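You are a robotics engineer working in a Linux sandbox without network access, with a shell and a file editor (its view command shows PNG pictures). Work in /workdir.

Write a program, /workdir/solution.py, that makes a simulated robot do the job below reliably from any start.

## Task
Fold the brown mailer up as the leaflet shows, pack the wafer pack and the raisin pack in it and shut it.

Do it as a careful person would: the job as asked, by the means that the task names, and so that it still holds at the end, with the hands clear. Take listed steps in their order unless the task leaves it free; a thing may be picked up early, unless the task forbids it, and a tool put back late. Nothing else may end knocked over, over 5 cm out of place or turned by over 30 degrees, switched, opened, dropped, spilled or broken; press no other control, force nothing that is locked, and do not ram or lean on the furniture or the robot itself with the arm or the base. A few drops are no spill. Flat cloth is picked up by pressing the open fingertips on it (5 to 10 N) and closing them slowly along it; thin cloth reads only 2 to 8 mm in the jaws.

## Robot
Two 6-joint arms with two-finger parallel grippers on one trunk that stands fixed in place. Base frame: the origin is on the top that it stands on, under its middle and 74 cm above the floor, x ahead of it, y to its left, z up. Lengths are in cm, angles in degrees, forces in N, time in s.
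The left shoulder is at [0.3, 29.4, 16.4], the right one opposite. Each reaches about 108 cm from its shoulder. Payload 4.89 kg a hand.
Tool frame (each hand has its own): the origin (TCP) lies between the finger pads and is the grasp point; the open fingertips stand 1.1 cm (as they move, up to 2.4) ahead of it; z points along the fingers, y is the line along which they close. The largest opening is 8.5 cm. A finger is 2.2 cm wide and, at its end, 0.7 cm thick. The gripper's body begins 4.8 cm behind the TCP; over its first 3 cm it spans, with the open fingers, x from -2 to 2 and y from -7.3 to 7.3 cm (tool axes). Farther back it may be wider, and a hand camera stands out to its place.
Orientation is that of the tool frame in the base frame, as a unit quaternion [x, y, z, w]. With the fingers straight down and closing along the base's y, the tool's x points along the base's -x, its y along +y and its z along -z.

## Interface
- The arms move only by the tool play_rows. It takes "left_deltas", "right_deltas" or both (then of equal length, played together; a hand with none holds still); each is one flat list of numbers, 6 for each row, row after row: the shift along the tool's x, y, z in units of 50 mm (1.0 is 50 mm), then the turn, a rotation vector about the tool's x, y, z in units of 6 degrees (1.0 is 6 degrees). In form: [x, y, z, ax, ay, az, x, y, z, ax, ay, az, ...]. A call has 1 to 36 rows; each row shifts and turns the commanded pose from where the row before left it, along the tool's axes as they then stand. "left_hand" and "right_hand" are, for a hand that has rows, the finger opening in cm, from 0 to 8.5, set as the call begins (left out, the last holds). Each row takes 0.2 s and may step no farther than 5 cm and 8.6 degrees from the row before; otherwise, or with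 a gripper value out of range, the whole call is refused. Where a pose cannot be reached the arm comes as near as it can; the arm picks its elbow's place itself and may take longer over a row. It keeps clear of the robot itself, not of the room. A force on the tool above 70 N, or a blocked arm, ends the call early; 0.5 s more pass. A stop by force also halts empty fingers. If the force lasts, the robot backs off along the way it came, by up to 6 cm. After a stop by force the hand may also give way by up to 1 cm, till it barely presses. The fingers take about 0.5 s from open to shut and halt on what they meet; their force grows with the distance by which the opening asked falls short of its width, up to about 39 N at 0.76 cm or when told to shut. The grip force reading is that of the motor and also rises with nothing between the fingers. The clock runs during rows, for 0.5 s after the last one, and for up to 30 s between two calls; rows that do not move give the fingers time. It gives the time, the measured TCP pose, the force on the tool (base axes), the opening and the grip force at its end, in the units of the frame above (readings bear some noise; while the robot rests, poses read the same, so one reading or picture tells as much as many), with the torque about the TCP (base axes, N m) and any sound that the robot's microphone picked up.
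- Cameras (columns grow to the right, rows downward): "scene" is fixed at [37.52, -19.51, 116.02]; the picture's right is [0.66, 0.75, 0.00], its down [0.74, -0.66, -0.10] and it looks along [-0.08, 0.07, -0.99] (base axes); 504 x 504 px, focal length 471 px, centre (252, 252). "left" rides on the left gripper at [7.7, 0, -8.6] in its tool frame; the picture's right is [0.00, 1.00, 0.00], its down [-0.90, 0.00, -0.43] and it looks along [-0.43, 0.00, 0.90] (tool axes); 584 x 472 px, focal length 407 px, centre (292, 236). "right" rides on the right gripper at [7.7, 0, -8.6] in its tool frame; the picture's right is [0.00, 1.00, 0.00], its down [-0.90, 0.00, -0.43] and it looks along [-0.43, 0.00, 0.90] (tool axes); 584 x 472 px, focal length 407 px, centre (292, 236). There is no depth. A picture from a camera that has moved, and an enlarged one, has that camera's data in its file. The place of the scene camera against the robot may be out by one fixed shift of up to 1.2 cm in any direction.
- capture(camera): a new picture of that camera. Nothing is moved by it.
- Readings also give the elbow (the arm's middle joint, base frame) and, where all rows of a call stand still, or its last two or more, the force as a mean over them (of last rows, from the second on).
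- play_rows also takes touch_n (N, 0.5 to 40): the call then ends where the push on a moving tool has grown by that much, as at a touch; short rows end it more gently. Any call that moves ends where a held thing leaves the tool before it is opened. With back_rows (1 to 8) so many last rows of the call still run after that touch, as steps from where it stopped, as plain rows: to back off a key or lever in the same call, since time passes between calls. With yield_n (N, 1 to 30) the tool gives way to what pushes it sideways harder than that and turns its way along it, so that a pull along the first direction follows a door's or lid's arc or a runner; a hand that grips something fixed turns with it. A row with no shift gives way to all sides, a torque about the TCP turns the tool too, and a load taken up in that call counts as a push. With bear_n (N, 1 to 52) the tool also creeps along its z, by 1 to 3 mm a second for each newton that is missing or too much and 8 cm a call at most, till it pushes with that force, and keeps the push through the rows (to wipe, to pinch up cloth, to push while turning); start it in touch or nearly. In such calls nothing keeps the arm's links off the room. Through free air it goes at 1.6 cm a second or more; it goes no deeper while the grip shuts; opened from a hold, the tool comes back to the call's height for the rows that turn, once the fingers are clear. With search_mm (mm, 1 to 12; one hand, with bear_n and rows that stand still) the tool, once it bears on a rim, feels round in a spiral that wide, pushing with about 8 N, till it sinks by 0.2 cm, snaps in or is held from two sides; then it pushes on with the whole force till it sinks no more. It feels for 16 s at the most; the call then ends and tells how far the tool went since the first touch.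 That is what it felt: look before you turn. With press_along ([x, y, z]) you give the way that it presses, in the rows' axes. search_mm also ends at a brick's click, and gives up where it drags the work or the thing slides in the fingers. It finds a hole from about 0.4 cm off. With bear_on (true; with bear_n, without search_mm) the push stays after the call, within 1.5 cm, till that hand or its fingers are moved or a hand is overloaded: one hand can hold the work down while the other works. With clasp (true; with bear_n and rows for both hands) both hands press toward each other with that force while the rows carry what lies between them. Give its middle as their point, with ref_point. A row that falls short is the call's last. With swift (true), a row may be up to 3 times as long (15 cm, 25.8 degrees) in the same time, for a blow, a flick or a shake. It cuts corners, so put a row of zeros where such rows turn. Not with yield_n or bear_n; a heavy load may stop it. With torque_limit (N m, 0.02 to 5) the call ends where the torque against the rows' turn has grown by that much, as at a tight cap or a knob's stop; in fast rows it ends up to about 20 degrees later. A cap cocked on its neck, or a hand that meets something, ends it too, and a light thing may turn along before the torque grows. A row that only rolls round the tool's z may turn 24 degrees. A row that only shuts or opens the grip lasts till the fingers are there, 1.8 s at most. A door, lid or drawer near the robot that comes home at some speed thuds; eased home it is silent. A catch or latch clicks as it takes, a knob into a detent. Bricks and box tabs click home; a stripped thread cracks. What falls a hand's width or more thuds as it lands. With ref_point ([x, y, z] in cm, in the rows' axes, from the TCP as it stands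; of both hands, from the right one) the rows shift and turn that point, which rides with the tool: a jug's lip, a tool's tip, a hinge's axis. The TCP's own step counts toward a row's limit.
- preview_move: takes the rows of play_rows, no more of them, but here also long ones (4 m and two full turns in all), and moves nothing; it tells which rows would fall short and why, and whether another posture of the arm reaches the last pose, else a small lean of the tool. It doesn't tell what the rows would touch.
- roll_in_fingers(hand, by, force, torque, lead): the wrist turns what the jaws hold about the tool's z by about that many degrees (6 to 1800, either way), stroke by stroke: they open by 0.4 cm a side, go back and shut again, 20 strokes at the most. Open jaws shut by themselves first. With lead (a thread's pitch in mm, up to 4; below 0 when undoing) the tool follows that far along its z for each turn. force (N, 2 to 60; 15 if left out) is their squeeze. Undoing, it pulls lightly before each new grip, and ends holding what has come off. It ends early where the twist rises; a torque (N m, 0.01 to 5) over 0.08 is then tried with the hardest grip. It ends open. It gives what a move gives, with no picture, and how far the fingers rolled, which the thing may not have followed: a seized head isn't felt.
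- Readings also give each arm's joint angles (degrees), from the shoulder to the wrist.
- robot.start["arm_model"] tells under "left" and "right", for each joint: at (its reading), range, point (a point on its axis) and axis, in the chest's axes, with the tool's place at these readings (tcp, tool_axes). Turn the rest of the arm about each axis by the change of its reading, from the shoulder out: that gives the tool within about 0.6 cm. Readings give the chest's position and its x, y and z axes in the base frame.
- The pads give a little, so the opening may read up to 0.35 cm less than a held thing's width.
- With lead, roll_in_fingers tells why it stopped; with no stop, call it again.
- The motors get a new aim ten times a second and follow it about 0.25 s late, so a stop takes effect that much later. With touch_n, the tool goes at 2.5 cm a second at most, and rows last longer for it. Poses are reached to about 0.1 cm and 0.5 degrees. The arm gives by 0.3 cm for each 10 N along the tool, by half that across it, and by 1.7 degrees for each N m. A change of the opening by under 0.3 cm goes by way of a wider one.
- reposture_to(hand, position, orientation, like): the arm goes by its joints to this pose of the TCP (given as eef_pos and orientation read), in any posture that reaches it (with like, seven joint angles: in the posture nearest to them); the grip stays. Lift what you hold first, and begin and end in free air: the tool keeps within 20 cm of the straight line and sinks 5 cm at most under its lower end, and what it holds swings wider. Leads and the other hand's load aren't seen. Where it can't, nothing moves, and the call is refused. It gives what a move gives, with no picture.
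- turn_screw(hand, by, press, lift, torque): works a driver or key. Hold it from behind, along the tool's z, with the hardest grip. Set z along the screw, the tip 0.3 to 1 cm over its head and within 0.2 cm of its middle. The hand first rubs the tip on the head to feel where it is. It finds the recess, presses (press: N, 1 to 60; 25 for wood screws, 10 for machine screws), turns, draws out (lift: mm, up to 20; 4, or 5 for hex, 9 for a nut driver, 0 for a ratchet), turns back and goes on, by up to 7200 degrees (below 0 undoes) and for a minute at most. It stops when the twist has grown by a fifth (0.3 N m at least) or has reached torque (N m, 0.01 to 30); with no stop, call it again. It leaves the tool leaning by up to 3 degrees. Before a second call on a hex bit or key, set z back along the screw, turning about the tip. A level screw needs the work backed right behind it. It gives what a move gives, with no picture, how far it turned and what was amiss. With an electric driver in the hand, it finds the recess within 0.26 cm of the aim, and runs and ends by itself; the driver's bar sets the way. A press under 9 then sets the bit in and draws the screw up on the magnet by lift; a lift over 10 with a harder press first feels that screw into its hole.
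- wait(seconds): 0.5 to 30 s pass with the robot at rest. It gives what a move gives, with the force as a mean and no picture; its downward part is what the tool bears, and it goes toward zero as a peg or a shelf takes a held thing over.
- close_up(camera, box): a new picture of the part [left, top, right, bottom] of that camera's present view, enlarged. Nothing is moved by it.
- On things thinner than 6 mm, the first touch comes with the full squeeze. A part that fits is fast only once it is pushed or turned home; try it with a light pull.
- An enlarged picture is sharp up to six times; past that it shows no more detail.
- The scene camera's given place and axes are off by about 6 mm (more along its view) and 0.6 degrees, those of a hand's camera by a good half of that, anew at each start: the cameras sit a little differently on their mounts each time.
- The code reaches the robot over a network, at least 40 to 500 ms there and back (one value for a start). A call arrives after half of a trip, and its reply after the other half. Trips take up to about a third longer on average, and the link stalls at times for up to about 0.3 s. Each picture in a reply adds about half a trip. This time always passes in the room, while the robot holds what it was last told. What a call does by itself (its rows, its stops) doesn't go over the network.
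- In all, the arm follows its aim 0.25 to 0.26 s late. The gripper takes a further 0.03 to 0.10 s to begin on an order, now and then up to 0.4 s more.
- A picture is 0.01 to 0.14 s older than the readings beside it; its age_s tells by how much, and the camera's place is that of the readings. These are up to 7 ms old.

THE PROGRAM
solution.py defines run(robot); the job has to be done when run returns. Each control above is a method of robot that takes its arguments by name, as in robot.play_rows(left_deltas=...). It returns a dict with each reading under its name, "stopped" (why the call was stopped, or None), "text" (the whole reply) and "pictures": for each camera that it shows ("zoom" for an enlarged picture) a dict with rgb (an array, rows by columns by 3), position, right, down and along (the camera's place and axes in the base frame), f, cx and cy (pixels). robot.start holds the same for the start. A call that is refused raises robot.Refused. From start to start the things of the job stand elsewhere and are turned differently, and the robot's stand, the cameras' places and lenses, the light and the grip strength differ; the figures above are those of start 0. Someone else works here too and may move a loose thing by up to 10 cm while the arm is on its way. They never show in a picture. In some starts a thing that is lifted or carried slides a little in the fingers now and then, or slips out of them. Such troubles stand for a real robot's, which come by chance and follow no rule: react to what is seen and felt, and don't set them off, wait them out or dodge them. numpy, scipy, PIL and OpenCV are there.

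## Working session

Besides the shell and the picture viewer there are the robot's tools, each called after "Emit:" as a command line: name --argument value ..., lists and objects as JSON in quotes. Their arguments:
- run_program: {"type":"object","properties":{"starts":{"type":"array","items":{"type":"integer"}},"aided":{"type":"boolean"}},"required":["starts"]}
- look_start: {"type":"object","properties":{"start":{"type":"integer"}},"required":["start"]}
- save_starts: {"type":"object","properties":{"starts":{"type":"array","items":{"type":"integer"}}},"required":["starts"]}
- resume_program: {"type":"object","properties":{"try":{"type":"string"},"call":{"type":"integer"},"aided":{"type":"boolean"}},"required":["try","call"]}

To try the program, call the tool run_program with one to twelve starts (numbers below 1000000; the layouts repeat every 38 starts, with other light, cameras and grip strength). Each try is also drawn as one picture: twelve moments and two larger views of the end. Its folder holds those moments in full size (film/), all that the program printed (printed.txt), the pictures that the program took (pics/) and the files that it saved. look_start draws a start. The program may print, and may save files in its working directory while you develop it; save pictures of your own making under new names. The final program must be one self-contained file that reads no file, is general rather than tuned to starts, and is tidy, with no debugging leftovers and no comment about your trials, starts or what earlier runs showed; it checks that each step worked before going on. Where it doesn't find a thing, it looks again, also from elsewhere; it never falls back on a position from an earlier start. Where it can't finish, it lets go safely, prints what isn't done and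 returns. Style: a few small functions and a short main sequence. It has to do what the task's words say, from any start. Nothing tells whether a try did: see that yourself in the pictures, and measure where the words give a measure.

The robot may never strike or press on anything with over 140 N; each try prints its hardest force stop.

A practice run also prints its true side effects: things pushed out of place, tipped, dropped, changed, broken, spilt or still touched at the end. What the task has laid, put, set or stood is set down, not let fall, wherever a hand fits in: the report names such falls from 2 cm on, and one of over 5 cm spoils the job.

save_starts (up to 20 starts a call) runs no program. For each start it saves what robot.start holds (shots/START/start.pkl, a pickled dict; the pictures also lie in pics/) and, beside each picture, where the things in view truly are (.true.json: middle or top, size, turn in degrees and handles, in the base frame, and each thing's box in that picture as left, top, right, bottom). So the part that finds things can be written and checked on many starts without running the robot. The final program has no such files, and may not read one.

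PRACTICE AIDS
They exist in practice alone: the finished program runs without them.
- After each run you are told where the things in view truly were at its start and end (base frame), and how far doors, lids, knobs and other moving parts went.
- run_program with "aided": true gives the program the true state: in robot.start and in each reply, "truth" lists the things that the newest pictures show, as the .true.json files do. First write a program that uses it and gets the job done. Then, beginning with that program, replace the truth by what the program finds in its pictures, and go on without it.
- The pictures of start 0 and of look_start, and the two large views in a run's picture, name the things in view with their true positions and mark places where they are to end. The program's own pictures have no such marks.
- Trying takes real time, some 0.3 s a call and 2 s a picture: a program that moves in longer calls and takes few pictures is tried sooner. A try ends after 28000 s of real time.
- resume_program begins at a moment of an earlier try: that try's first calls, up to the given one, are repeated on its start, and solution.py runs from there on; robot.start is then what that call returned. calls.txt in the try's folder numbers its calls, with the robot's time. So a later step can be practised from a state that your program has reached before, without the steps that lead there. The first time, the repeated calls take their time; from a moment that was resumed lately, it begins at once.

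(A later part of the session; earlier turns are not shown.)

View /workdir/runs/101_start242/film.png

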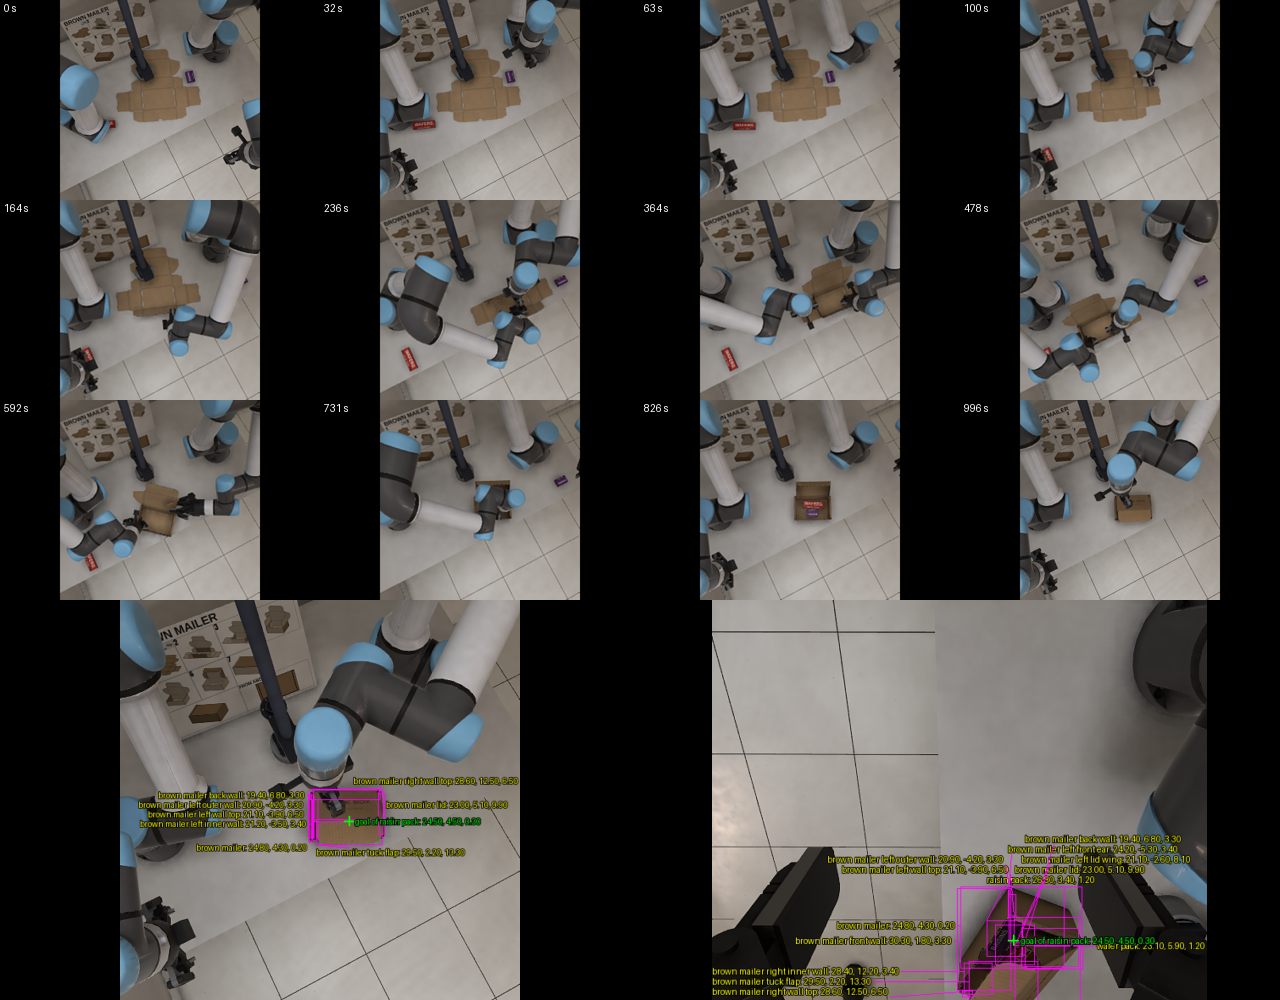

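```bash
cd /workdir; wc -l dev/prog.py; sed -n 1,420p dev/prog.py
```

```text
1282 dev/prog.py
"""Folds a roll-end mailer, puts the wafer pack and the raisin pack in it and shuts it.

Lengths are in cm, angles in degrees, and poses are 4x4 matrices. The mailer's frame lies on the
table under the middle of its floor, with X along the floor's long side and Y toward the lid.
Each step is written for a hand that works at +X; the other hand gets a mirrored frame.
"""
import contextlib
import itertools
import re

import cv2
import numpy as np
from scipy.spatial.transform import Rotation


class Failure(Exception):
    """A step did not work."""


def check(ok, trouble):
    if not ok:
        raise Failure(trouble)


# ---------------------------------------------------------------- poses

inv = np.linalg.inv
FLIP_X, FLIP_Y = np.diag([-1.0, 1, 1, 1]), np.diag([1.0, -1, 1, 1])


def polar(angle):
    return np.array([np.cos(np.radians(angle)), np.sin(np.radians(angle))])


def move(x=0, y=0, z=0):
    return np.array([[1.0, 0, 0, x], [0, 1, 0, y], [0, 0, 1, z], [0, 0, 0, 1]])


def turn(i, j, angle):
    pose, (c, s) = np.eye(4), polar(angle)
    pose[i, i], pose[i, j], pose[j, i], pose[j, j] = c, -s, s, c
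    return pose


def rx(angle):
    return turn(1, 2, angle)


def ry(angle):
    return turn(2, 0, angle)


def rz(angle):
    return turn(0, 1, angle)


def flat(x, y, yaw):
    return move(x, y) @ rz(yaw)


def unflat(pose):
    return np.array([pose[0, 3], pose[1, 3], np.degrees(np.arctan2(pose[1, 0], pose[0, 0]))])


def wrap(angle, period=360):
    return (angle + period / 2) % period - period / 2


def proper(pose):
    """The gripper is symmetric about its xz plane, so a mirrored pose has a real twin."""
    return pose @ FLIP_Y if np.linalg.det(pose) < 0 else pose


def raised(pose, height):
    return move(z=max(0, height - pose[2, 3])) @ pose


def step(a, b):
    """Shift and rotation vector from a to b, in a's axes."""
    change = inv(a) @ b
    return change[:3, 3], Rotation.from_matrix(change[:3, :3]).as_rotvec(degrees=True)


def between(a, b, share):
    shift, spin = step(a, b)
    change = move(*shift * share)
    change[:3, :3] = Rotation.from_rotvec(spin * share, degrees=True).as_matrix()
    return a @ change


def line(start, goals, cm, deg):
    """The poses from start through the goals, in steps of at most that size."""
    path = [start]
    for goal in map(proper, goals):
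        last = path[-1]
        shift, spin = step(last, goal)
        count = max(1, int(np.ceil(max(np.linalg.norm(shift) / cm, np.linalg.norm(spin) / deg))))
        path += [between(last, goal, (k + 1) / count) for k in range(count)]
    return path[1:]


def slide(*places, count=6):
    """Frames on the table through places given as (x, y, yaw)."""
    places = np.c_[np.array(places)[:, :2], np.unwrap([place[2] for place in places], period=360)]
    return [flat(*p) for a, b in zip(places, places[1:]) for p in np.linspace(a, b, count + 1)[1:]]


def down(camera, toward=0, lean=0):
    """Fingers down, the camera at one azimuth and the wrist leaning toward another."""
    return rz(toward) @ ry(lean) @ rz(camera - toward) @ rx(180)


def tips(point, attitude, opening=0, finger=0):
    """The pose that puts one fingertip (finger = 1 or -1), or the middle between both, at a point."""
    ahead = 5.7 * np.sqrt(1 - (opening / 11.4 - 0.106) ** 2) - 3.29
    return move(*point) @ attitude @ move(0, -finger * opening / 2, -ahead)


# ---------------------------------------------------------------- the arms

BASE = np.array([6, 42, 16.4])
FLANGE = rz(180) @ rx(-90)
LIMITS = np.array([[-168, -93, 14, -64, -168, -173], [168, 110, 162, 271, 168, 173]])
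CAPSULES = [  # link, from, to, radius
    (0, (0, 0, -14), (0, 0, 2), 6), (1, (0, 10, 0), (0, -2, 0), 6), (1, (0, 0, 0), (0, 0, 40), 5),
    (2, (0, -14, 0), (0, 1.7, 0), 5.8), (2, (0, 0, 1), (0, 0, 39), 3.8), (3, (0, 2, 0), (0, -12, 0), 4),
    (3, (-1, -12.7, 0), (11, -12.7, 0), 4), (5, (0, 0, -26.2), (0, 0, -14.2), 4),
    (5, (0, 0, -14), (0, 0, -8), 3.75), (5, (0, -4.3, -6.3), (0, 4.3, -6.3), 2.2),
    (5, (8, 0, -9.6), (8, 0, -9.7), 2), (5, (0, 0, -5), (0, 0, 0), 2), (5, (-3.7, 0, -9.6), (-3.6, 0, -9.6), 1)]
BALLS = np.array([(link, radius, *p, 1) for link, a, b, radius in CAPSULES
                  for p in np.linspace(a, b, int(np.linalg.norm(np.subtract(a, b)) / 2) + 2)])
LINK = BALLS[:, 0].astype(int)
ASIDE = np.array([move(*place) @ down(90) for place in  # Where the left hand waits while the right one works.
                  ((34, 36, 36), (38, 30, 58), (34, 48, 58), (25, 53, 58), (30, 18, 58), (18, 12, 62))])
GIVE = 0.03  # cm for each newton
LOW, HIGH = 14, 29  # the tool travels over the flat blank, or over the raised lid
LEAFLET_BERTH = np.array([0, 0, 0, 0, 3.5, 0, 0, 0, 0])
POST = np.array([(x, 0, z, 5 if z <= 10 else 2) for z in range(0, 100, 2)  # It leans back, and gets a berth in front.
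                 for x in {0, np.interp(z, (7, 44), (0, -8))}] + [(x, 0, 8, 2.5) for x in (-5, -7, -9)])


def links(q):
    """The frames of the left arm's links; the right arm is its mirror image."""
    joints = [move(*BASE) @ rz(-q[0]), move(y=-13.8) @ ry(q[1]), move(0, 13.1, 42.5) @ ry(q[2]),
              move(z=39.2) @ ry(-q[3]), move(10, -12.7) @ rx(q[4]), move(y=-24.2) @ ry(q[5]) @ FLANGE]
    return np.array(list(itertools.accumulate(joints, np.matmul)))


def solve(pose):
    """The left arm's joint angles for a pose, elbow up, or None."""
    wrist = pose[:3, 3] - 24.2 * pose[:3, 2] - BASE
    radius = np.sqrt(max(wrist[0] ** 2 + wrist[1] ** 2 - 13.4 ** 2, 0))
    pan = wrap(np.degrees(np.arctan2(-13.4, radius) - np.arctan2(wrist[1], wrist[0])))
    tool = rz(pan) @ pose
    bend = np.degrees(np.arccos(np.clip(-tool[1, 2], -1, 1)))
    pitch = np.degrees(np.arctan2(-tool[0, 2], -tool[2, 2]))
    roll = rx(-bend) @ ry(-pitch) @ tool @ FLANGE.T
    u, v = np.array([radius, wrist[2]]) - 10 * polar(-pitch)
    cosine = (u * u + v * v - 42.5 ** 2 - 39.2 ** 2) / (2 * 42.5 * 39.2)
    if radius == 0 or abs(cosine) > 1:
        return None
    elbow = np.degrees(np.arccos(cosine))
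    shoulder = np.degrees(np.arctan2(u, v) - np.arctan2(39.2 * polar(elbow)[1], 42.5 + 39.2 * cosine))
    return np.array([pan, shoulder, elbow, (shoulder + elbow - pitch + 76) % 360 - 76, bend,
                     np.degrees(np.arctan2(roll[0, 2], roll[0, 0]))])


def gap(a, b):
    """The least distance between two sets of balls."""
    return (np.linalg.norm(a[:, None, :3] - b[None, :, :3], axis=2) - a[:, None, 3] - b[None, :, 3]).min(initial=99)


class Cell:
    """The robot, its last readings and what its arms have to keep clear of."""

    def __init__(self, robot):
        self.robot, self.reading = robot, robot.start
        self.hands = Hand(self, "left", np.eye(4)), Hand(self, "right", FLIP_Y)
        self.hands[0].other, self.hands[1].other = self.hands[::-1]
        self.leaflet_feet = [34.5, -6.5]
        self.walls = np.array([[-28, -62], [60.5, 62]])
        self.box = np.empty((0, 4))
        self.height = LOW

    def wait(self, seconds):
        self.reading = self.robot.wait(seconds=seconds)

    def look(self, camera):
        """A new picture, sorted into colours, with the arms blanked out."""
        picture = dict(self.robot.capture(camera=camera)["pictures"][camera])
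        arms = [hand.balls(hand.joints)[(LINK < 5) | (hand.name != camera)] for hand in self.hands]
        return sort_colours(picture, np.vstack(arms))


class Hand:
    def __init__(self, cell, name, side):
        self.cell, self.name, self.side, self.other = cell, name, side, None
        self.aim, self.clicks, self.load = self.pose, 0, 0

    @property
    def pose(self):
        pose = move(*self.cell.reading[self.name + "_eef_pos"])
        pose[:3, :3] = Rotation.from_quat(self.cell.reading[self.name + "_orientation"]).as_matrix()
        return pose

    @property
    def force(self):
        return np.array(self.cell.reading[self.name + "_contact_force"])

    @property
    def opening(self):
        return self.cell.reading[self.name + "_opening"]

    @property
    def joints(self):
        return self.solve(self.pose)

    def facing(self, mailer):
        """The mailer's frame with +X toward this hand."""
        return mailer if mailer[1, 0] * self.side[1, 1] > 0 else mailer @ FLIP_X

    def mirror(self, place):
        """A place of the mailer that suits the left hand, as it suits this one."""
        return place if self.name == "left" else (place[0], -place[1], 180 - place[2])

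    def solve(self, pose):
        return solve(proper(self.side @ pose))

    def balls(self, q):
        centres = np.einsum("nij,nj->ni", self.side @ links(q)[LINK], BALLS[:, 2:])
        return np.c_[centres[:, :3], BALLS[:, 1]]

    def clearances(self, pose, other):
        """The room to the joint limits, the arm itself, the post, the other arm, leaflet, walls, table and box."""
        q = self.solve(pose)
        if q is None:
            return np.full(9, -99.0)
        arm = self.balls(q)
        x, y, z, radius = arm[LINK > 1].T
        walls = np.minimum(np.c_[x, y] - self.cell.walls[0], self.cell.walls[1] - np.c_[x, y]).min(axis=1)
        slopes = [(0.5 * z - np.sign(foot) * (x - foot)) / 1.12 for foot in self.cell.leaflet_feet]
        leaflet = np.max([np.min(slopes, axis=0), z - 27, abs(y) - np.where(x > 20, 44, 34)], axis=0)
        return np.array([min((q - LIMITS[0]).min(), (LIMITS[1] - q).min()),
                         min(gap(arm[LINK == 3], arm[LINK <= 1]) - 4.4, gap(arm[LINK == 5], arm[LINK <= 1]) - 5.4),
                         gap(arm, POST) - 2, gap(arm, other) - 4.5, (leaflet - radius).min() + 0.5,
                         (walls - radius).min(), (arm[LINK == 3] @ (0, 0, 1, -1)).min() - 3,
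                         gap(arm[LINK < 5], self.cell.box) - 1, gap(arm[LINK == 5], self.cell.box) - 2])

    def room(self, path, other=None, hopeless=-9):
        """The least clearance along a path, with the other hand at a pose or where it is. The tool may be boxed in."""
        q, least = self.other.joints if other is None else self.other.solve(other), 2
        if q is None:
            return -99
        arm = self.other.balls(q)
        for pose in path[::-1]:
            least = min(least, self.clearances(pose, arm)[:-1].min())
            if least <= hopeless:
                return least
        return least if np.all(np.abs(np.diff([self.solve(pose)[5] for pose in path])) < 170) else -99

    def route(self, start, goal, height, other=None, attempts=1500):
        """A clear path by the joints that keeps the tool at or above a height, or None.

        Detours grow from both ends till they meet. The first ones tried give the leaflet a wide berth.
        """
        def passing(a, b, spacing):
            return np.linspace(a, b, int(np.abs(a - b).max() / spacing) + 2)

        def pose_at(q):
            return raised(proper(self.side @ links(q)[-1]), height)

        def clear_at(q):
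            needs = [room + berth * np.abs(q - end).max() / 40 for end, room in zip(ends, rooms)] + [berth + 0.5]
            return (self.clearances(pose_at(q), arm) >= np.min(needs, axis=0) - 0.3).all()

        def clear(a, b):
            return all(map(clear_at, passing(b, a, 4)))
        if self.room([goal], other) < -3 or self.solve(start) is None:
            return None
        arm = self.other.balls(self.other.solve(self.other.pose if other is None else other))
        ends, rooms = [self.solve(start), self.solve(goal)], [self.clearances(start, arm), self.clearances(goal, arm)]
        trees, random = [[[end]] for end in ends], np.random.default_rng(0)
        for attempt in range(attempts):
            berth = LEAFLET_BERTH * (attempt < 60)
            own, others = trees[attempt % 2], trees[1 - attempt % 2]
            branch = own[random.integers(len(own)) * (attempt > 120)]
            branch = branch + [branch[-1] + random.normal(size=6) * (15, 15, 15, 15, 6, 6) * (attempt % 60 > 0)]
            if clear(*branch[-2:]):
                own.append(branch)
                rest = min(others, key=lambda twig: np.abs(twig[-1] - branch[-1]).max() + 15 * len(twig))
                if clear(branch[-1], rest[-1]):
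                    postures = (branch + rest[::-1])[::-1 if attempt % 2 else 1]
                    return thinned([pose_at(q) for a, b in zip(postures, postures[1:]) for q in passing(a, b, 2)])
        return None

    def play(self, path, opening=None, **options):
        """Plays a row for each pose and returns the last reply. Goes on after a jolt that stops the holding hand."""
        if opening is not None:
            options[self.name + "_hand"] = float(opening)
        self.load, jolts, stops = 0, 0, 0
        while path:
            path = line(self.aim, path, 4.9, 8.5)
            poses = [self.aim] + path[:36]
            rows = np.ravel([np.r_[shift / 5, spin / 6] for shift, spin in map(step, poses, poses[1:])])
            reply = self.cell.reading = self.cell.robot.play_rows(**{self.name + "_deltas": rows.tolist()}, **options)
            text, stop, self.aim, path = reply["text"], reply["stopped"], poses[-1], path[36:]
            self.clicks += text.count("click")
            if stop and "as much as was asked" in stop:
                way = self.aim[:3, 3] - poses[0][:3, 3]
                self.aim = between(poses[0], self.aim, (self.pose - poses[0])[:3, 3] @ way / (way @ way))
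                break
            if stop or "out of reach" in text:
                self.aim = self.pose
            elif "bear_n" in options:
                self.aim = move(z=(self.pose - self.aim)[2, 3] - GIVE * self.force[2]) @ self.aim
            shift, spin = map(np.linalg.norm, step(self.aim, poses[-1]))
            check("out of reach" not in text or shift < 2 and spin < 6, f"the {self.name} arm fell short of a pose")
            if stop and "left the tool" not in stop:
                jolts, self.other.aim = jolts + 1, self.other.pose
                check(f"{self.other.name} hand" in stop and self.other.load and jolts < 3, stop)
                self.other.press(self.other.load)
            if stop:
                path, stops = poses[int(re.search(r"row (\d+)", stop)[1]) + (stops > 2):] + path, stops + 1
        return reply

    def go(self, *goals, cm=4, deg=7, still=0, **options):
        return self.play(line(self.aim, goals, cm, deg) + [goals[-1]] * still, **options)

    def grip(self, opening):
        return self.play([self.aim] * 3, opening)

    def back_off(self, opening, distance=7):
        """Opens the jaws and draws them back along the fingers."""
        self.grip(opening)
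        self.go(self.pose @ move(z=-distance))

    def travel(self, goal, opening=None, height=None):
        """Up, across by the joints and down to the goal."""
        height = height or self.cell.height
        start, end = raised(self.aim, height), raised(proper(goal), height)
        across = self.route(start, end, height)
        check(across, f"no clear way for the {self.name} arm")
        self.play([start, *across, end], opening)
        self.aim = self.pose
        self.go(goal)

    def rest(self):
        self.travel(self.side @ move(30, 25, 28) @ down(90))

    def make_way(self, other_path=()):
        """Goes high and aside, to where the other hand has most room for that path."""
        poses = [(self.side @ pose,) for pose in ASIDE]
        pose, = best(poses, lambda pose: min(self.room([pose]), self.other.room(other_path, pose)),
                     "the arms are in each other's way")
        if np.abs(self.aim - proper(pose)).max() > 0.5:
            self.travel(pose)

    def bear(self, newtons, rows, **options):
        self.play([self.aim] * rows, bear_n=newtons, press_along=(-self.aim[2, :3]).tolist(), **options)

    def press(self, newtons):
        """Presses down and keeps the push while the other hand works."""
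        self.go(move(z=-0.7) @ self.aim, cm=0.12)
        self.bear(newtons, 5, bear_on=True)
        check(self.force[2] > newtons / 2, "nothing lay under the holding hand")
        self.load = newtons

    def holding(self, mailer):
        """A function that gives the mailer's frame as this hand gives way with it."""
        start = self.pose
        return lambda: move(*(self.pose - start)[:2, 3]) @ mailer


def thinned(path):
    """Drops the poses that a row of full length can step over."""
    kept = path[:1]
    for pose, following in zip(path[1:], path[2:]):
        shift, spin = step(kept[-1], following)
        if np.linalg.norm(shift) > 4.9 or np.linalg.norm(spin) > 8.5:
            kept.append(pose)
    return kept[1:] + path[-1:]


def best(options, room, trouble, enough=2):
    """The first option with enough room, or else the one with the most."""
    scored = []
    for option in options:
        scored.append((room(*option), option))
        if scored[-1][0] >= enough:
            break
    score, option = max(scored, key=lambda pair: pair[0])
    check(score > -0.5 or not trouble, trouble)
    return option


# ---------------------------------------------------------------- seeing

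HALF_BLANK = [(9, -11.87), (11.7, -11.5), (14.05, -10.05), (14.05, -5.85), (15.63, -5.78), (16.3, -5.35), (22.5, -5.1),
              (22.5, 5.1), (16.3, 5.35), (15.63, 5.78), (14.1, 5.85), (14.1, 10.05), (11.7, 11.5), (8.22, 12),
              (9.5, 12.55), (10.9, 13.4), (12.3, 14.8), (13.65, 16.7), (13.65, 20.2), (8.45, 22.2), (7.95, 22.89),
              (7.95, 27), (6.4, 28.55)]
BLANK = np.array([(x, y, 0.25) for x, y in HALF_BLANK + [(-x, y) for x, y in HALF_BLANK[::-1]]])
PACKS = {"wafer": (11.5, 4.0), "raisin": (6.2, 4.2)}


def placed(pose, points):
    return points @ pose[:3, :3].T + pose[:3, 3]


def project(picture, points):
    rays = points - picture["position"]
    scale = picture["f"] / np.maximum(rays @ picture["along"], 1)
    return np.stack([picture["cx"] - 0.5 + scale * (rays @ picture["right"]),
                     picture["cy"] - 0.5 + scale * (rays @ picture["down"])], axis=-1)


def unproject(picture, rows, columns, z):
    rays = (picture["along"] * picture["f"] + np.outer(columns + 0.5 - picture["cx"], picture["right"])
            + np.outer(rows + 0.5 - picture["cy"], picture["down"]))
    return (picture["position"] + rays * (z - picture["position"][2]) / rays[:, 2:])[:, :2]
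```

```bash
cd /workdir; sed -n 420,860p dev/prog.py
```

```text
    return (picture["position"] + rays * (z - picture["position"][2]) / rays[:, 2:])[:, :2]


def sort_colours(picture, arms):
    """Adds a mask for each pack, and a map with 1 on card, -1 on the bare table and 0 where neither shows."""
    logs = np.log(cv2.GaussianBlur(picture["rgb"].astype(np.float32), (0, 0), 0.7) + 8)
    palest = logs.min(axis=2) >= np.percentile(logs.min(axis=2), 80)
    r, g, b = np.moveaxis(logs - np.median(logs[palest], axis=0), 2, 0)
    free = np.ones(r.shape, np.uint8)
    for *centre, radius in arms:
        depth = (centre - picture["position"]) @ picture["along"]
        if depth > radius:
            at = project(picture, np.array(centre)).astype(int).tolist()
            cv2.circle(free, at, int(picture["f"] * (radius + 1) / depth), 0, -1)
    card = (r - b > 0.19) & (r - g > 0.2 * (r - b)) & (r - g < 0.65 * (r - b)) & (g > -1.6)
    table = (abs(r - b) <= 0.19) & (abs(r - g) < 0.15) & (g > -0.9)
    wafer = (r - g > 0.45) & (r - b > 0.4) & (r - g > 0.72 * (r - b)) & (r > -1.8)
    raisin = (r - g > 0.2) & (b - g > 0.3) & (b > -1.8)
    free[cv2.morphologyEx((wafer | raisin).astype(np.uint8), cv2.MORPH_CLOSE, np.ones((15, 15))) > 0] = 0
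    return dict(picture, card=(card.astype(np.float32) - table) * free, wafer=wafer, raisin=raisin)


def match(picture, shape, x, y, yaw, free):
    """The share of card less the share of bare table under a shape's outline, and their sum in pixels."""
    mask = np.zeros(picture["card"].shape, np.uint8)
    for panel in shape(free):
        corners = project(picture, placed(flat(x, y, yaw), panel))
        cv2.fillPoly(mask, [np.round(corners * 16).astype(np.int32)], 1, shift=4)
    under = picture["card"][mask > 0]
    return under.sum() / max(np.abs(under).sum(), 1), under.sum()


def climb(score, start, steps):
    """Pattern search for the highest score."""
    point, top = np.array(start, float), score(*start)
    moves = np.array([signs for signs in itertools.product((0, 1, -1), repeat=len(steps))
                      if 0 < np.count_nonzero(signs) < 3]) * steps
    for size in (1, 0.4, 0.15, 0.06):
        for _ in range(12):
            value, near = max(((score(*p), p) for p in point + size * moves), key=lambda pair: pair[0])
            if value <= top:
                break
            point, top = near, value
    return point


def search_blank(pictures):
    """The blank's rough place, as (x, y, yaw), anywhere on the table."""
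    grid = np.stack(np.meshgrid(np.arange(-50.0, 80), np.arange(-80.0, 80), [0.25]), axis=-1)[:, :, 0]
    ground = np.clip(sum(cv2.remap(p["card"], project(p, grid).astype(np.float32), None, cv2.INTER_NEAREST)
                         for p in pictures), -1, 1)
    found = []
    for yaw in range(-180, 180, 4):
        outline = np.round(placed(rz(yaw), BLANK)[:, :2] + 30).astype(np.int32)
        shape = cv2.fillPoly(np.zeros((61, 61), np.float32), [outline], 1)
        _, score, _, (x, y) = cv2.minMaxLoc(cv2.matchTemplate(ground, shape, cv2.TM_CCORR))
        found.append((score, (x - 20, y - 50, yaw)))
    return max(found)[1]


def view(hand, x, y, cameras, height=33):
    """A picture of that spot of the table from the hand's camera, or None where the arm can't get there."""
    poses = [(move(x, y) @ down(camera, toward, lean) @ move(7, 0, -height),)
             for toward, lean in ((0, 0), (0, 15), (-90, 20), (90, 20), (0, 30), (-45, 35), (45, 35))
             for camera in cameras]
    try:
        hand.travel(*best(poses, lambda pose: hand.room([pose]), "no view"), 8.5)
    except Failure:
        return None
    return hand.cell.look(hand.name)


def blank_shape(front=0, flap=0):
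    """The blank with front wall and tuck flap at these angles. Its height is free, to take up a camera's errors."""
    y = BLANK[:, 1]
    panels = [BLANK[(y >= -5.85) & (y <= 22.89)], placed(move(y=-5.65) @ rx(-front) @ move(y=5.65), BLANK[y <= -5.85]),
              placed(move(y=22.89) @ rx(flap) @ move(y=-22.89), BLANK[y >= 22.89])]
    return lambda z: [panel + (0, 0, z) for panel in panels]


def box_shape(slope):
    """The folded box. Its free parameter is by how much its lid stands higher than that, in units of 8 degrees."""
    foot = np.array([(9.45, -5.8, 0), (9.45, 5.8, 0), (-9.45, 5.8, 0), (-9.45, -5.8, 0)])
    rim = foot * (1, 1.11, 1) + (0, 0, 6.4)
    body = [rim] + [np.array([foot[i - 1], foot[i], rim[i], rim[i - 1]]) for i in range(4)]
    plate = np.array([(8.3, 0, 0), (8.3, 1, 0), (-8.3, 1, 0), (-8.3, 0, 0)])
    wing = np.array([(8.3, y - 11.93, x - 8.3) for x, y in HALF_BLANK[13:20]])
    top = [plate * (1, 10.96, 1), wing, wing * (-1, 1, 1), placed(move(y=10.96) @ rx(65), plate * (0.9, 5.66, 1))]
    return lambda more: body + [placed(lid(np.eye(4), max(slope + 8 * more, 0)), panel)
                                for panel in top[:1 if slope + 8 * more < 20 else 4]]


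def fit(picture, shape, place):
    """The x, y, yaw and free parameter near a place at which the shape covers most card."""
    return climb(lambda *p: match(picture, shape, *p)[1], (*place, 0)[:4], (1, 1, 2, 1))


def measure(hand, place, shapes, least_share):
    """The best shape's index and fit from two opposite views, in which the camera's own errors cancel, or None."""
    hand.other.make_way()
    pictures = []
    for camera in np.array([90, -90]) * hand.side[1, 1]:
        pictures.append(view(hand, *(flat(*place) @ move(y=5))[:2, 3], [camera]))
        if not pictures[-1]:
            return None
    fits = np.array([[fit(picture, shape, place) for picture in pictures] for shape in shapes])
    scores = np.array([[match(picture, shape, *p) for picture, p in zip(pictures, pair)]
                       for shape, pair in zip(shapes, fits)])
    index = scores[:, :, 1].sum(axis=1).argmax()
    if scores[index, :, 0].min() > least_share and np.ptp(fits[index, :, :3], axis=0).max() < 2.5:
        return index, fits[index].mean(axis=0)
    return None


def find_blank(cell, shape, place=None):
    """The blank's frame, looked for first where it is expected."""
    for attempt in range(5):
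        if place is None:
            for hand in cell.hands:
                hand.rest()
            pictures = [cell.look(camera) for camera in ("scene", "left", "right")]
            pictures.append(attempt and view(cell.hands[attempt % 2], 18, 0, (90, -90), 45))
            place = search_blank([picture for picture in pictures if picture])
        found, place = measure(cell.hands[(attempt + int(place[1] > 0)) % 2], place, [shape], 0.92), None
        if found:
            return flat(*found[1][:3])
    raise Failure("the blank was not found")


def find_box(hand, mailer, slopes):
    """The box's frame, which stays as given unless it is seen to be off, and its lid's slope, near one of these."""
    place = unflat(mailer)
    for attempt in range(3):
        found = measure(hand.other if attempt == 1 else hand, place, [box_shape(slope) for slope in slopes], 0.8)
        if found:
            index, (*place, more) = found
            moved = (abs(place - unflat(mailer)) > (0.6, 0.6, 3)).any()
            return flat(*place) if moved else mailer, slopes[index] + 8 * more
        hand.make_way()
        place = fit(hand.cell.look("scene"), box_shape(slopes[0]), place)[:3]
    raise Failure("the box was not found")


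def spot_pack(picture, name, z=0.9):
    """The pack's frame in a picture and whether all of it shows from a steep enough angle, or None."""
    mask = cv2.morphologyEx(picture[name].astype(np.uint8), cv2.MORPH_OPEN, np.ones((2, 2)), anchor=(0, 0))
    points = unproject(picture, rows - 0.5, columns - 0.5, z)
    points = points[(abs(points - (20, 0)) < (45, 80)).all(axis=1)]
    if len(points) < 12:
        return None
    points = points[np.linalg.norm(points - np.median(points, axis=0), axis=1) < PACKS[name][0] * 0.8]
    if len(points) < 12:
        return None
    centre, size, yaw = cv2.minAreaRect(points.astype(np.float32))
    excess, ray = np.sort(size)[::-1] - PACKS[name], picture["position"] - (*centre, z)
    sure = -0.5 < excess.min() and excess.max() < 1.8 and ray @ ray < 220 * ray[2]
    return flat(*centre, yaw + 90 * (size[0] < size[1])), bool(sure)


def find_pack(cell, name, seen=None):
    """The pack's frame. The hands' cameras look wherever a given sighting, or the scene camera's, is not enough."""
    seen = seen or spot_pack(cell.look("scene"), name)
    spots = [(x, y * sign) for x, y in ((14, 28), (22, 46), (24, 0), (0, 24)) for sign in (1, -1)]
    for attempt in range(12):
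        if seen and seen[1]:
            return seen[0]
        x, y = seen[0][:2, 3] if seen else spots[attempt % len(spots)]
        hand = cell.hands[(attempt // 2 + (y < 0)) % 2 if seen else int(y < 0)]
        hand.other.make_way()
        picture = view(hand, x, y, np.roll([-90, 180, 90], attempt if seen else 0) * hand.side[1, 1])
        seen = spot_pack(picture, name) if picture else seen
    raise Failure(f"the {name} pack was not found")


# ---------------------------------------------------------------- moving the packs

def grasps(name, boxed):
    """Tool poses in the pack's frame, each with the jaws' span. Those for the box are square and lean less."""
    length, width = PACKS[name]
    sides = [(0, width), (180, width)] * (name == "wafer" or not boxed)
    sides += [(90, length), (-90, length)] * (name == "raisin")
    leans = (0, 15, 30, -15, 42, 55) if not boxed else (0, 15, 30, -12) if name == "wafer" else (0, 8, -8)
    skews = [(0, 0)] if boxed else itertools.product((0, 20, -20, 38, -38), (0, 3.5, -3.5) if name == "wafer" else (0,))
    for (twist, along), lean, (camera, span) in itertools.product(skews, leans, sides):
        attitude = down(camera + twist, camera + twist + 180, lean)
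        yield tips((along, 0, 0.45 + 1.1 * abs(polar(lean)[1])), attitude, span), span


def approach(pose, distance):
    """The poses from the travelling height down to that far behind a pose, and on along the fingers."""
    return [raised(pose @ move(z=-distance), LOW)] + [pose @ move(z=-share * distance) for share in (1, 0.5, 0)]


def plan_carry(cell, name, pack, goals, boxed, shunned):
    """A hand, its grasp, the jaws' span and the pack's frames on the way to one of the goals, or None.

    A goal is the pack's final yaw and the places that it passes. Grasps like the shunned ones are left out.
    """
    x, y, yaw = unflat(pack)
    ways = [[move(z=3) @ frame for frame in slide((x, y, yaw), *[(*place, yaw + spin) for place in places], count=5)]
            for final, *places in goals for spin in sorted((final - yaw) % 180 - np.array([0, 180]), key=abs)]
    hands = cell.hands[::1 if y > 0 else -1]
    for need, (grasp, span), hand in itertools.product((0.7, -0.5), grasps(name, boxed), hands):
        if any(hand is used and np.allclose(grasp[:3, :3], tried[:3, :3]) for used, tried in shunned):
            continue
        start = approach(pack @ grasp, 11)
        asides = [pose for pose in hand.other.side @ ASIDE if hand.room(start, pose, need) > need]
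        for way, aside in itertools.product(ways, asides):
            leaving = approach(move(z=-3) @ way[-1] @ grasp, 0 if boxed else 7)[::-1]
            if hand.room(start + [frame @ grasp for frame in way] + leaving, aside, need) > need:
                if hand.route(proper(hand.side @ ASIDE[0]), start[0], LOW, aside, 150):
                    return hand, grasp, span, way
                break
    return None


def pick(name, pack, hand, grasp, span, way):
    """Looks at the pack from close by and takes it. Returns whether it is held, or else how it was last seen."""
    hand.make_way()
    hand.other.make_way([pack @ grasp @ move(z=-11), pack @ grasp] + [frame @ grasp for frame in way])
    hand.travel(pack @ grasp @ move(z=-11), 8.5)
    seen = spot_pack(hand.cell.look(hand.name), name)
    if not seen or not seen[1]:
        return False, seen or (pack, False)
    x, y, spin = unflat(seen[0]) - unflat(pack)
    pack = flat(*unflat(pack) + (x, y, wrap(spin, 180)))
    if np.hypot(x, y) > 3.5 or abs(wrap(spin, 180)) > 12 or hand.room([pack @ grasp]) < -0.8:
        return False, (pack, True)
    hand.go(pack @ grasp @ move(z=-3))
    if not hand.go(pack @ grasp, cm=0.5, touch_n=5)["stopped"]:
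        hand.grip(span - 0.7)
        if hand.opening > span - 0.5:
            return True, None
    hand.back_off(8.5, 11)
    return False, (pack, True)


def carry(hand, span, poses, goal):
    """Lifts the pack, moves it through the poses and sets it down at the goal, unless it is lost on the way."""
    hand.go(move(z=3) @ hand.aim, *poses, cm=3, deg=6)
    if hand.opening > span - 0.5:
        hand.go(move(z=1) @ goal, cm=2)
        hand.go(move(z=-0.4) @ goal, cm=0.25, touch_n=3)
    return hand.opening > span - 0.5


def lay(hand, grasp, span, way):
    """Sets the held pack on the table at the end of its way."""
    kept = carry(hand, span, [frame @ grasp for frame in way], move(z=-3) @ way[-1] @ grasp)
    hand.back_off(8.5)
    hand.make_way()
    return kept


def move_pack(cell, name, goals, deliver=lay):
    """Takes the pack to one of goals(side), by way of an open spot if no one grasp will do. Returns the hand."""
    seen, shunned = None, []
    for _ in range(9):
        pack = find_pack(cell, name, seen)
        side = np.sign(pack[1, 3])
        cell.walls[:, 1] = min(cell.walls[0, 1], pack[1, 3] - 8), max(cell.walls[1, 1], pack[1, 3] + 8)
        in_the_open = [(unflat(pack)[2] + spin, (27, 27 * side)) for spin in (0, 45, -45, 90)]
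        direct = plan_carry(cell, name, pack, goals(side), deliver is not lay, shunned)
        plan = direct or plan_carry(cell, name, pack, in_the_open, False, shunned)
        check(plan, f"there is no way to take the {name} pack")
        try:
            held, seen = pick(name, pack, *plan)
            if held and (deliver if direct else lay)(*plan) and direct:
                return plan[0]
        except Failure:
            let_go(cell)
            seen, shunned = None, shunned + [plan[:2]]
    raise Failure(f"the {name} pack could not be moved")


def park(cell, name):
    """Sets the pack down beside the working area, if it can be, turned so that it is easily taken again."""
    easy = 90 * (name == "raisin")
    move_pack(cell, name, lambda side: [(easy + spin, *[(27, 30 * side)] * via, (28, 45.5 * side))
                                        for spin in (0, 30, -30, 60, -60, 90) for via in (0, 1)])


def in_the_way(name, pack, frames):
    """Whether the blank, at any of these frames, comes near the pack."""
    length, width = PACKS[name]
    rim = placed(pack, np.array([(x * length, y * width, 0) for x in np.linspace(-0.5, 0.5, 5) for y in (-0.5, 0.5)]))
    outline = BLANK[:, :2].astype(np.float32)
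    return any(cv2.pointPolygonTest(outline, point, True) > -3
               for frame in frames for point in placed(inv(frame), rim)[:, :2].tolist())


# ---------------------------------------------------------------- lifting flaps

HINGE = np.array([0, 0.2])


class Flap:
    """A flat panel beyond a crease. The crease's frame has its x along the panel; camera is 1 or -1."""

    def __init__(self, crease, length, camera):
        self.crease, self.length, self.camera = crease, length, camera

    def at(self, point, lean=6, opening=5, tip=1):
        """Jaws across the crease, with the outer fingertip (1), the inner one (-1) or their middle (0) at (x, z)."""
        return self.crease @ tips((point[0], 0, point[1]), down(90 * self.camera, 0, lean), opening, tip * self.camera)

    def under(self, angle, hinge=HINGE):
        """The outer pad under the panel's edge, with the panel at that angle."""
        return self.at(hinge + 0.15 * polar(angle - 90) + self.length * polar(angle) - 2.2 * polar(max(angle, 85)), 5)

    def pinch(self, angle=90):
        return self.at(HINGE + (self.length - 2.6) * polar(angle), 90 - angle, 0.3, 0)


def land(hand, flap, height):
    """Sets the outer fingertip on the table just beyond the flap's edge and returns its x and the table's z."""
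    x = flap.length + 0.5
    hand.travel(flap.at((x, 1.2)), 5, height)
    for _ in range(6):
        hand.go(flap.at((x, 0.7)))
        if not hand.go(flap.at((x, -0.6)), cm=0.12, touch_n=3)["stopped"]:
            hand.aim = hand.pose
        z = (hand.pose - flap.at((x, 0)))[2, 3]
        if z < 0.18:
            return x, max(z, 0.04)
        hand.go(flap.at((x, 0.7)))
        x += 0.4
    raise Failure("no edge was felt")


def bear_on_edge(hand, flap, x, least, table, opening):
    """Slides the fingertip along the table until it bears on the edge. Returns its x, and the edge's if it was met."""
    z, stiffness = table - 0.12, 21
    hand.go(flap.at((x, z), opening=opening), cm=0.3, still=2)
    if hand.force[2] < 1:  # The table may end here, and the fingertip must not catch on its rim.
        z += 0.08 + max(0, (flap.at((x, table), opening=opening) - hand.pose)[2, 3])
        hand.go(flap.at((x, z), opening=opening))
    x -= 0.85
    for _ in range(8):
        hand.go(flap.at((x, z), opening=opening), cm=0.25, still=2)
        push, _, load = hand.force @ flap.crease[:3, :3]
        if push > 14.5:
            return x, x + push / stiffness
        if x <= least:
            break
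        x, z = max(least, x - min(0.5, (17 - push) / stiffness)), z - 0.03 * max(0, 3 - load)
    return x, None


def take(hand, flap):
    """Raises the flap on the pad under it and pinches it upright. Returns whether it is held."""
    hand.go(*[flap.under(angle) for angle in (37, 50, 62, 74, 85, 62)], flap.pinch(), cm=1.3)
    hand.grip(0)
    return hand.opening > 0.1


def scoop(hand, flap, height=LOW):
    """Lifts the flap by a pad pressed against its edge, gets the pad under it and takes it.

    Moves the crease to where it is felt. A flap that slips off stays partly raised, so further passes open wider.
    """
    beyond, table = land(hand, flap, height)
    least, felt = beyond - 3, False
    for opening in 5, 7, 7, 7, 7:
        def arc(angle, radius):
            return flap.at((0, table + 0.12) + radius * polar(angle) + 0.12 * polar(angle - 90), opening=opening)
        if opening > 5:
            hand.go(*[flap.at(point, opening=7) for point in ((3.5, 7), (beyond, 6), (beyond, 0.5))], cm=1.5, opening=7)
        x, edge = bear_on_edge(hand, flap, beyond, least, table, opening)
        if edge and not felt:
            flap.crease = flap.crease @ move(edge - flap.length)
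            x, beyond, felt = x + flap.length - edge, flap.length + 0.6, True
        least = x - 0.3 if felt else least
        hand.play([arc(a, x + np.interp(a, (0, 10, 30, 68), (0, -0.12, -0.12, 0.22)))
                   for a in (*range(2, 20, 3), *range(20, 69, 6))])
        hand.go(*[arc(a, flap.length + out) for a, out in ((66, 0.8), (45, 1.3), (20, 1.1))], cm=1.5)
        hand.go(flap.under(25), cm=1.5, opening=5)
        if take(hand, flap):
            return
    raise Failure("a flap could not be lifted")


def hold_pose(x, y, camera, lean):
    """Both open fingertips on the flat card."""
    return tips((x, y, 0.3 + 1.1 * polar(lean)[1]), down(camera, camera, lean), 8.5)


def hold(hand, mailer, pose, opening=8.5):
    hand.travel(move(z=0.5) @ mailer @ pose, opening)
    hand.press(40)
    return hand.holding(mailer)


# ---------------------------------------------------------------- bringing the blank to its place

# The places where the arms reach the mailer best, as they suit the left hand: for the walls and the first side,
# the second side, the wings and the packing. The first set is for a leaflet behind the post, the second for one ahead.
STATIONS = [[(27, 16, 84), (27, -16, 89), (27, -7, 50), (25, -4, 115)],
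            [(21.3, 17.5, 88), (21.5, -16, 89), (20, -6, 45), (21.5, -4, 115)]]
HALF_TURN = [(8, 1, -50), (9.5, -6, 0), (13, 1, 45), (19, 15, 88)]


def plan_drag(hand, mailer, places):
    """How this hand can pinch the blank and drag it through the places while the other one holds it at first.

    Gives the holding pose, the flap, and the poses of the drag.
    """
    other, facing, aside = hand.other, hand.facing(mailer), hand.other.side @ ASIDE[0]
    if mailer[0, 1] > 0:
        holds = [hold_pose(x, y, camera, lean) for y in (15, 10, 4) for x in (0, -5)
                 for camera in (-90, 180) for lean in (20, 35)]
        flaps = [Flap(facing @ flat(x, 22.89, 90), 5.66, camera) for x in (0, -3, 3) for camera in (1, -1)]
    else:
        holds = [hold_pose(x, y, 180, lean) for y in (2, -0.4, 5.5) for x in (-1, -4, -7) for lean in (20, 32)]
        flaps = [Flap(facing @ flat(x, -5.65, -90), 6.22, 1) for x in (3, 6)]
    frames = [mailer] + slide(unflat(mailer), *places)

    def spare(path):
        return hand.room(path + [raised(path[-1], LOW)], aside)
    paths = {flap: best([([frame @ inv(mailer) @ flap.pinch(angle) for frame in frames],) for angle in (54, 72, 90)],
                        spare, None, 0.8)[0] for flap in flaps}
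    dragging = {flap: spare(path) for flap, path in paths.items()}

    def room(pose, flap):
        leaving = [between(raised(proper(pose), LOW), proper(aside), share) for share in (0.2, 0.4, 0.6)]
        return min(dragging[flap], other.room([pose, move(z=-1.5) @ pose], hand.side @ ASIDE[0]),
                   other.room(leaving, paths[flap][0]) + 2,
                   hand.room([flap.at((flap.length + 0.5, 0)), flap.pinch(), paths[flap][0]], pose))
    in_line = sorted(itertools.product(facing @ holds, flaps),
                     key=lambda pair: abs((inv(pair[1].crease) @ pair[0])[1, 3]) // 5)
    pose, flap = best(in_line, room, None, 0.8)
    return (hand, pose, flap, paths[flap]) if room(pose, flap) > -0.5 else None


def nudge(cell, mailer):
    """Draws the blank toward the middle of the table with two fingertips."""
    x, y, _ = unflat(mailer @ move(y=14 if mailer[0, 1] > 0 else -2))
    way = np.array([(18 if mailer[0, 1] > 0 else 26) - x, np.clip(y, -12, 12) - y])
    poses = [mailer @ hold_pose(*spot, camera, lean) for spot in ((0, 14), (0, 0), (14, 0), (-14, 0))
             for lean in (0, 20) for camera in (0, 180, -90, 90)]
```

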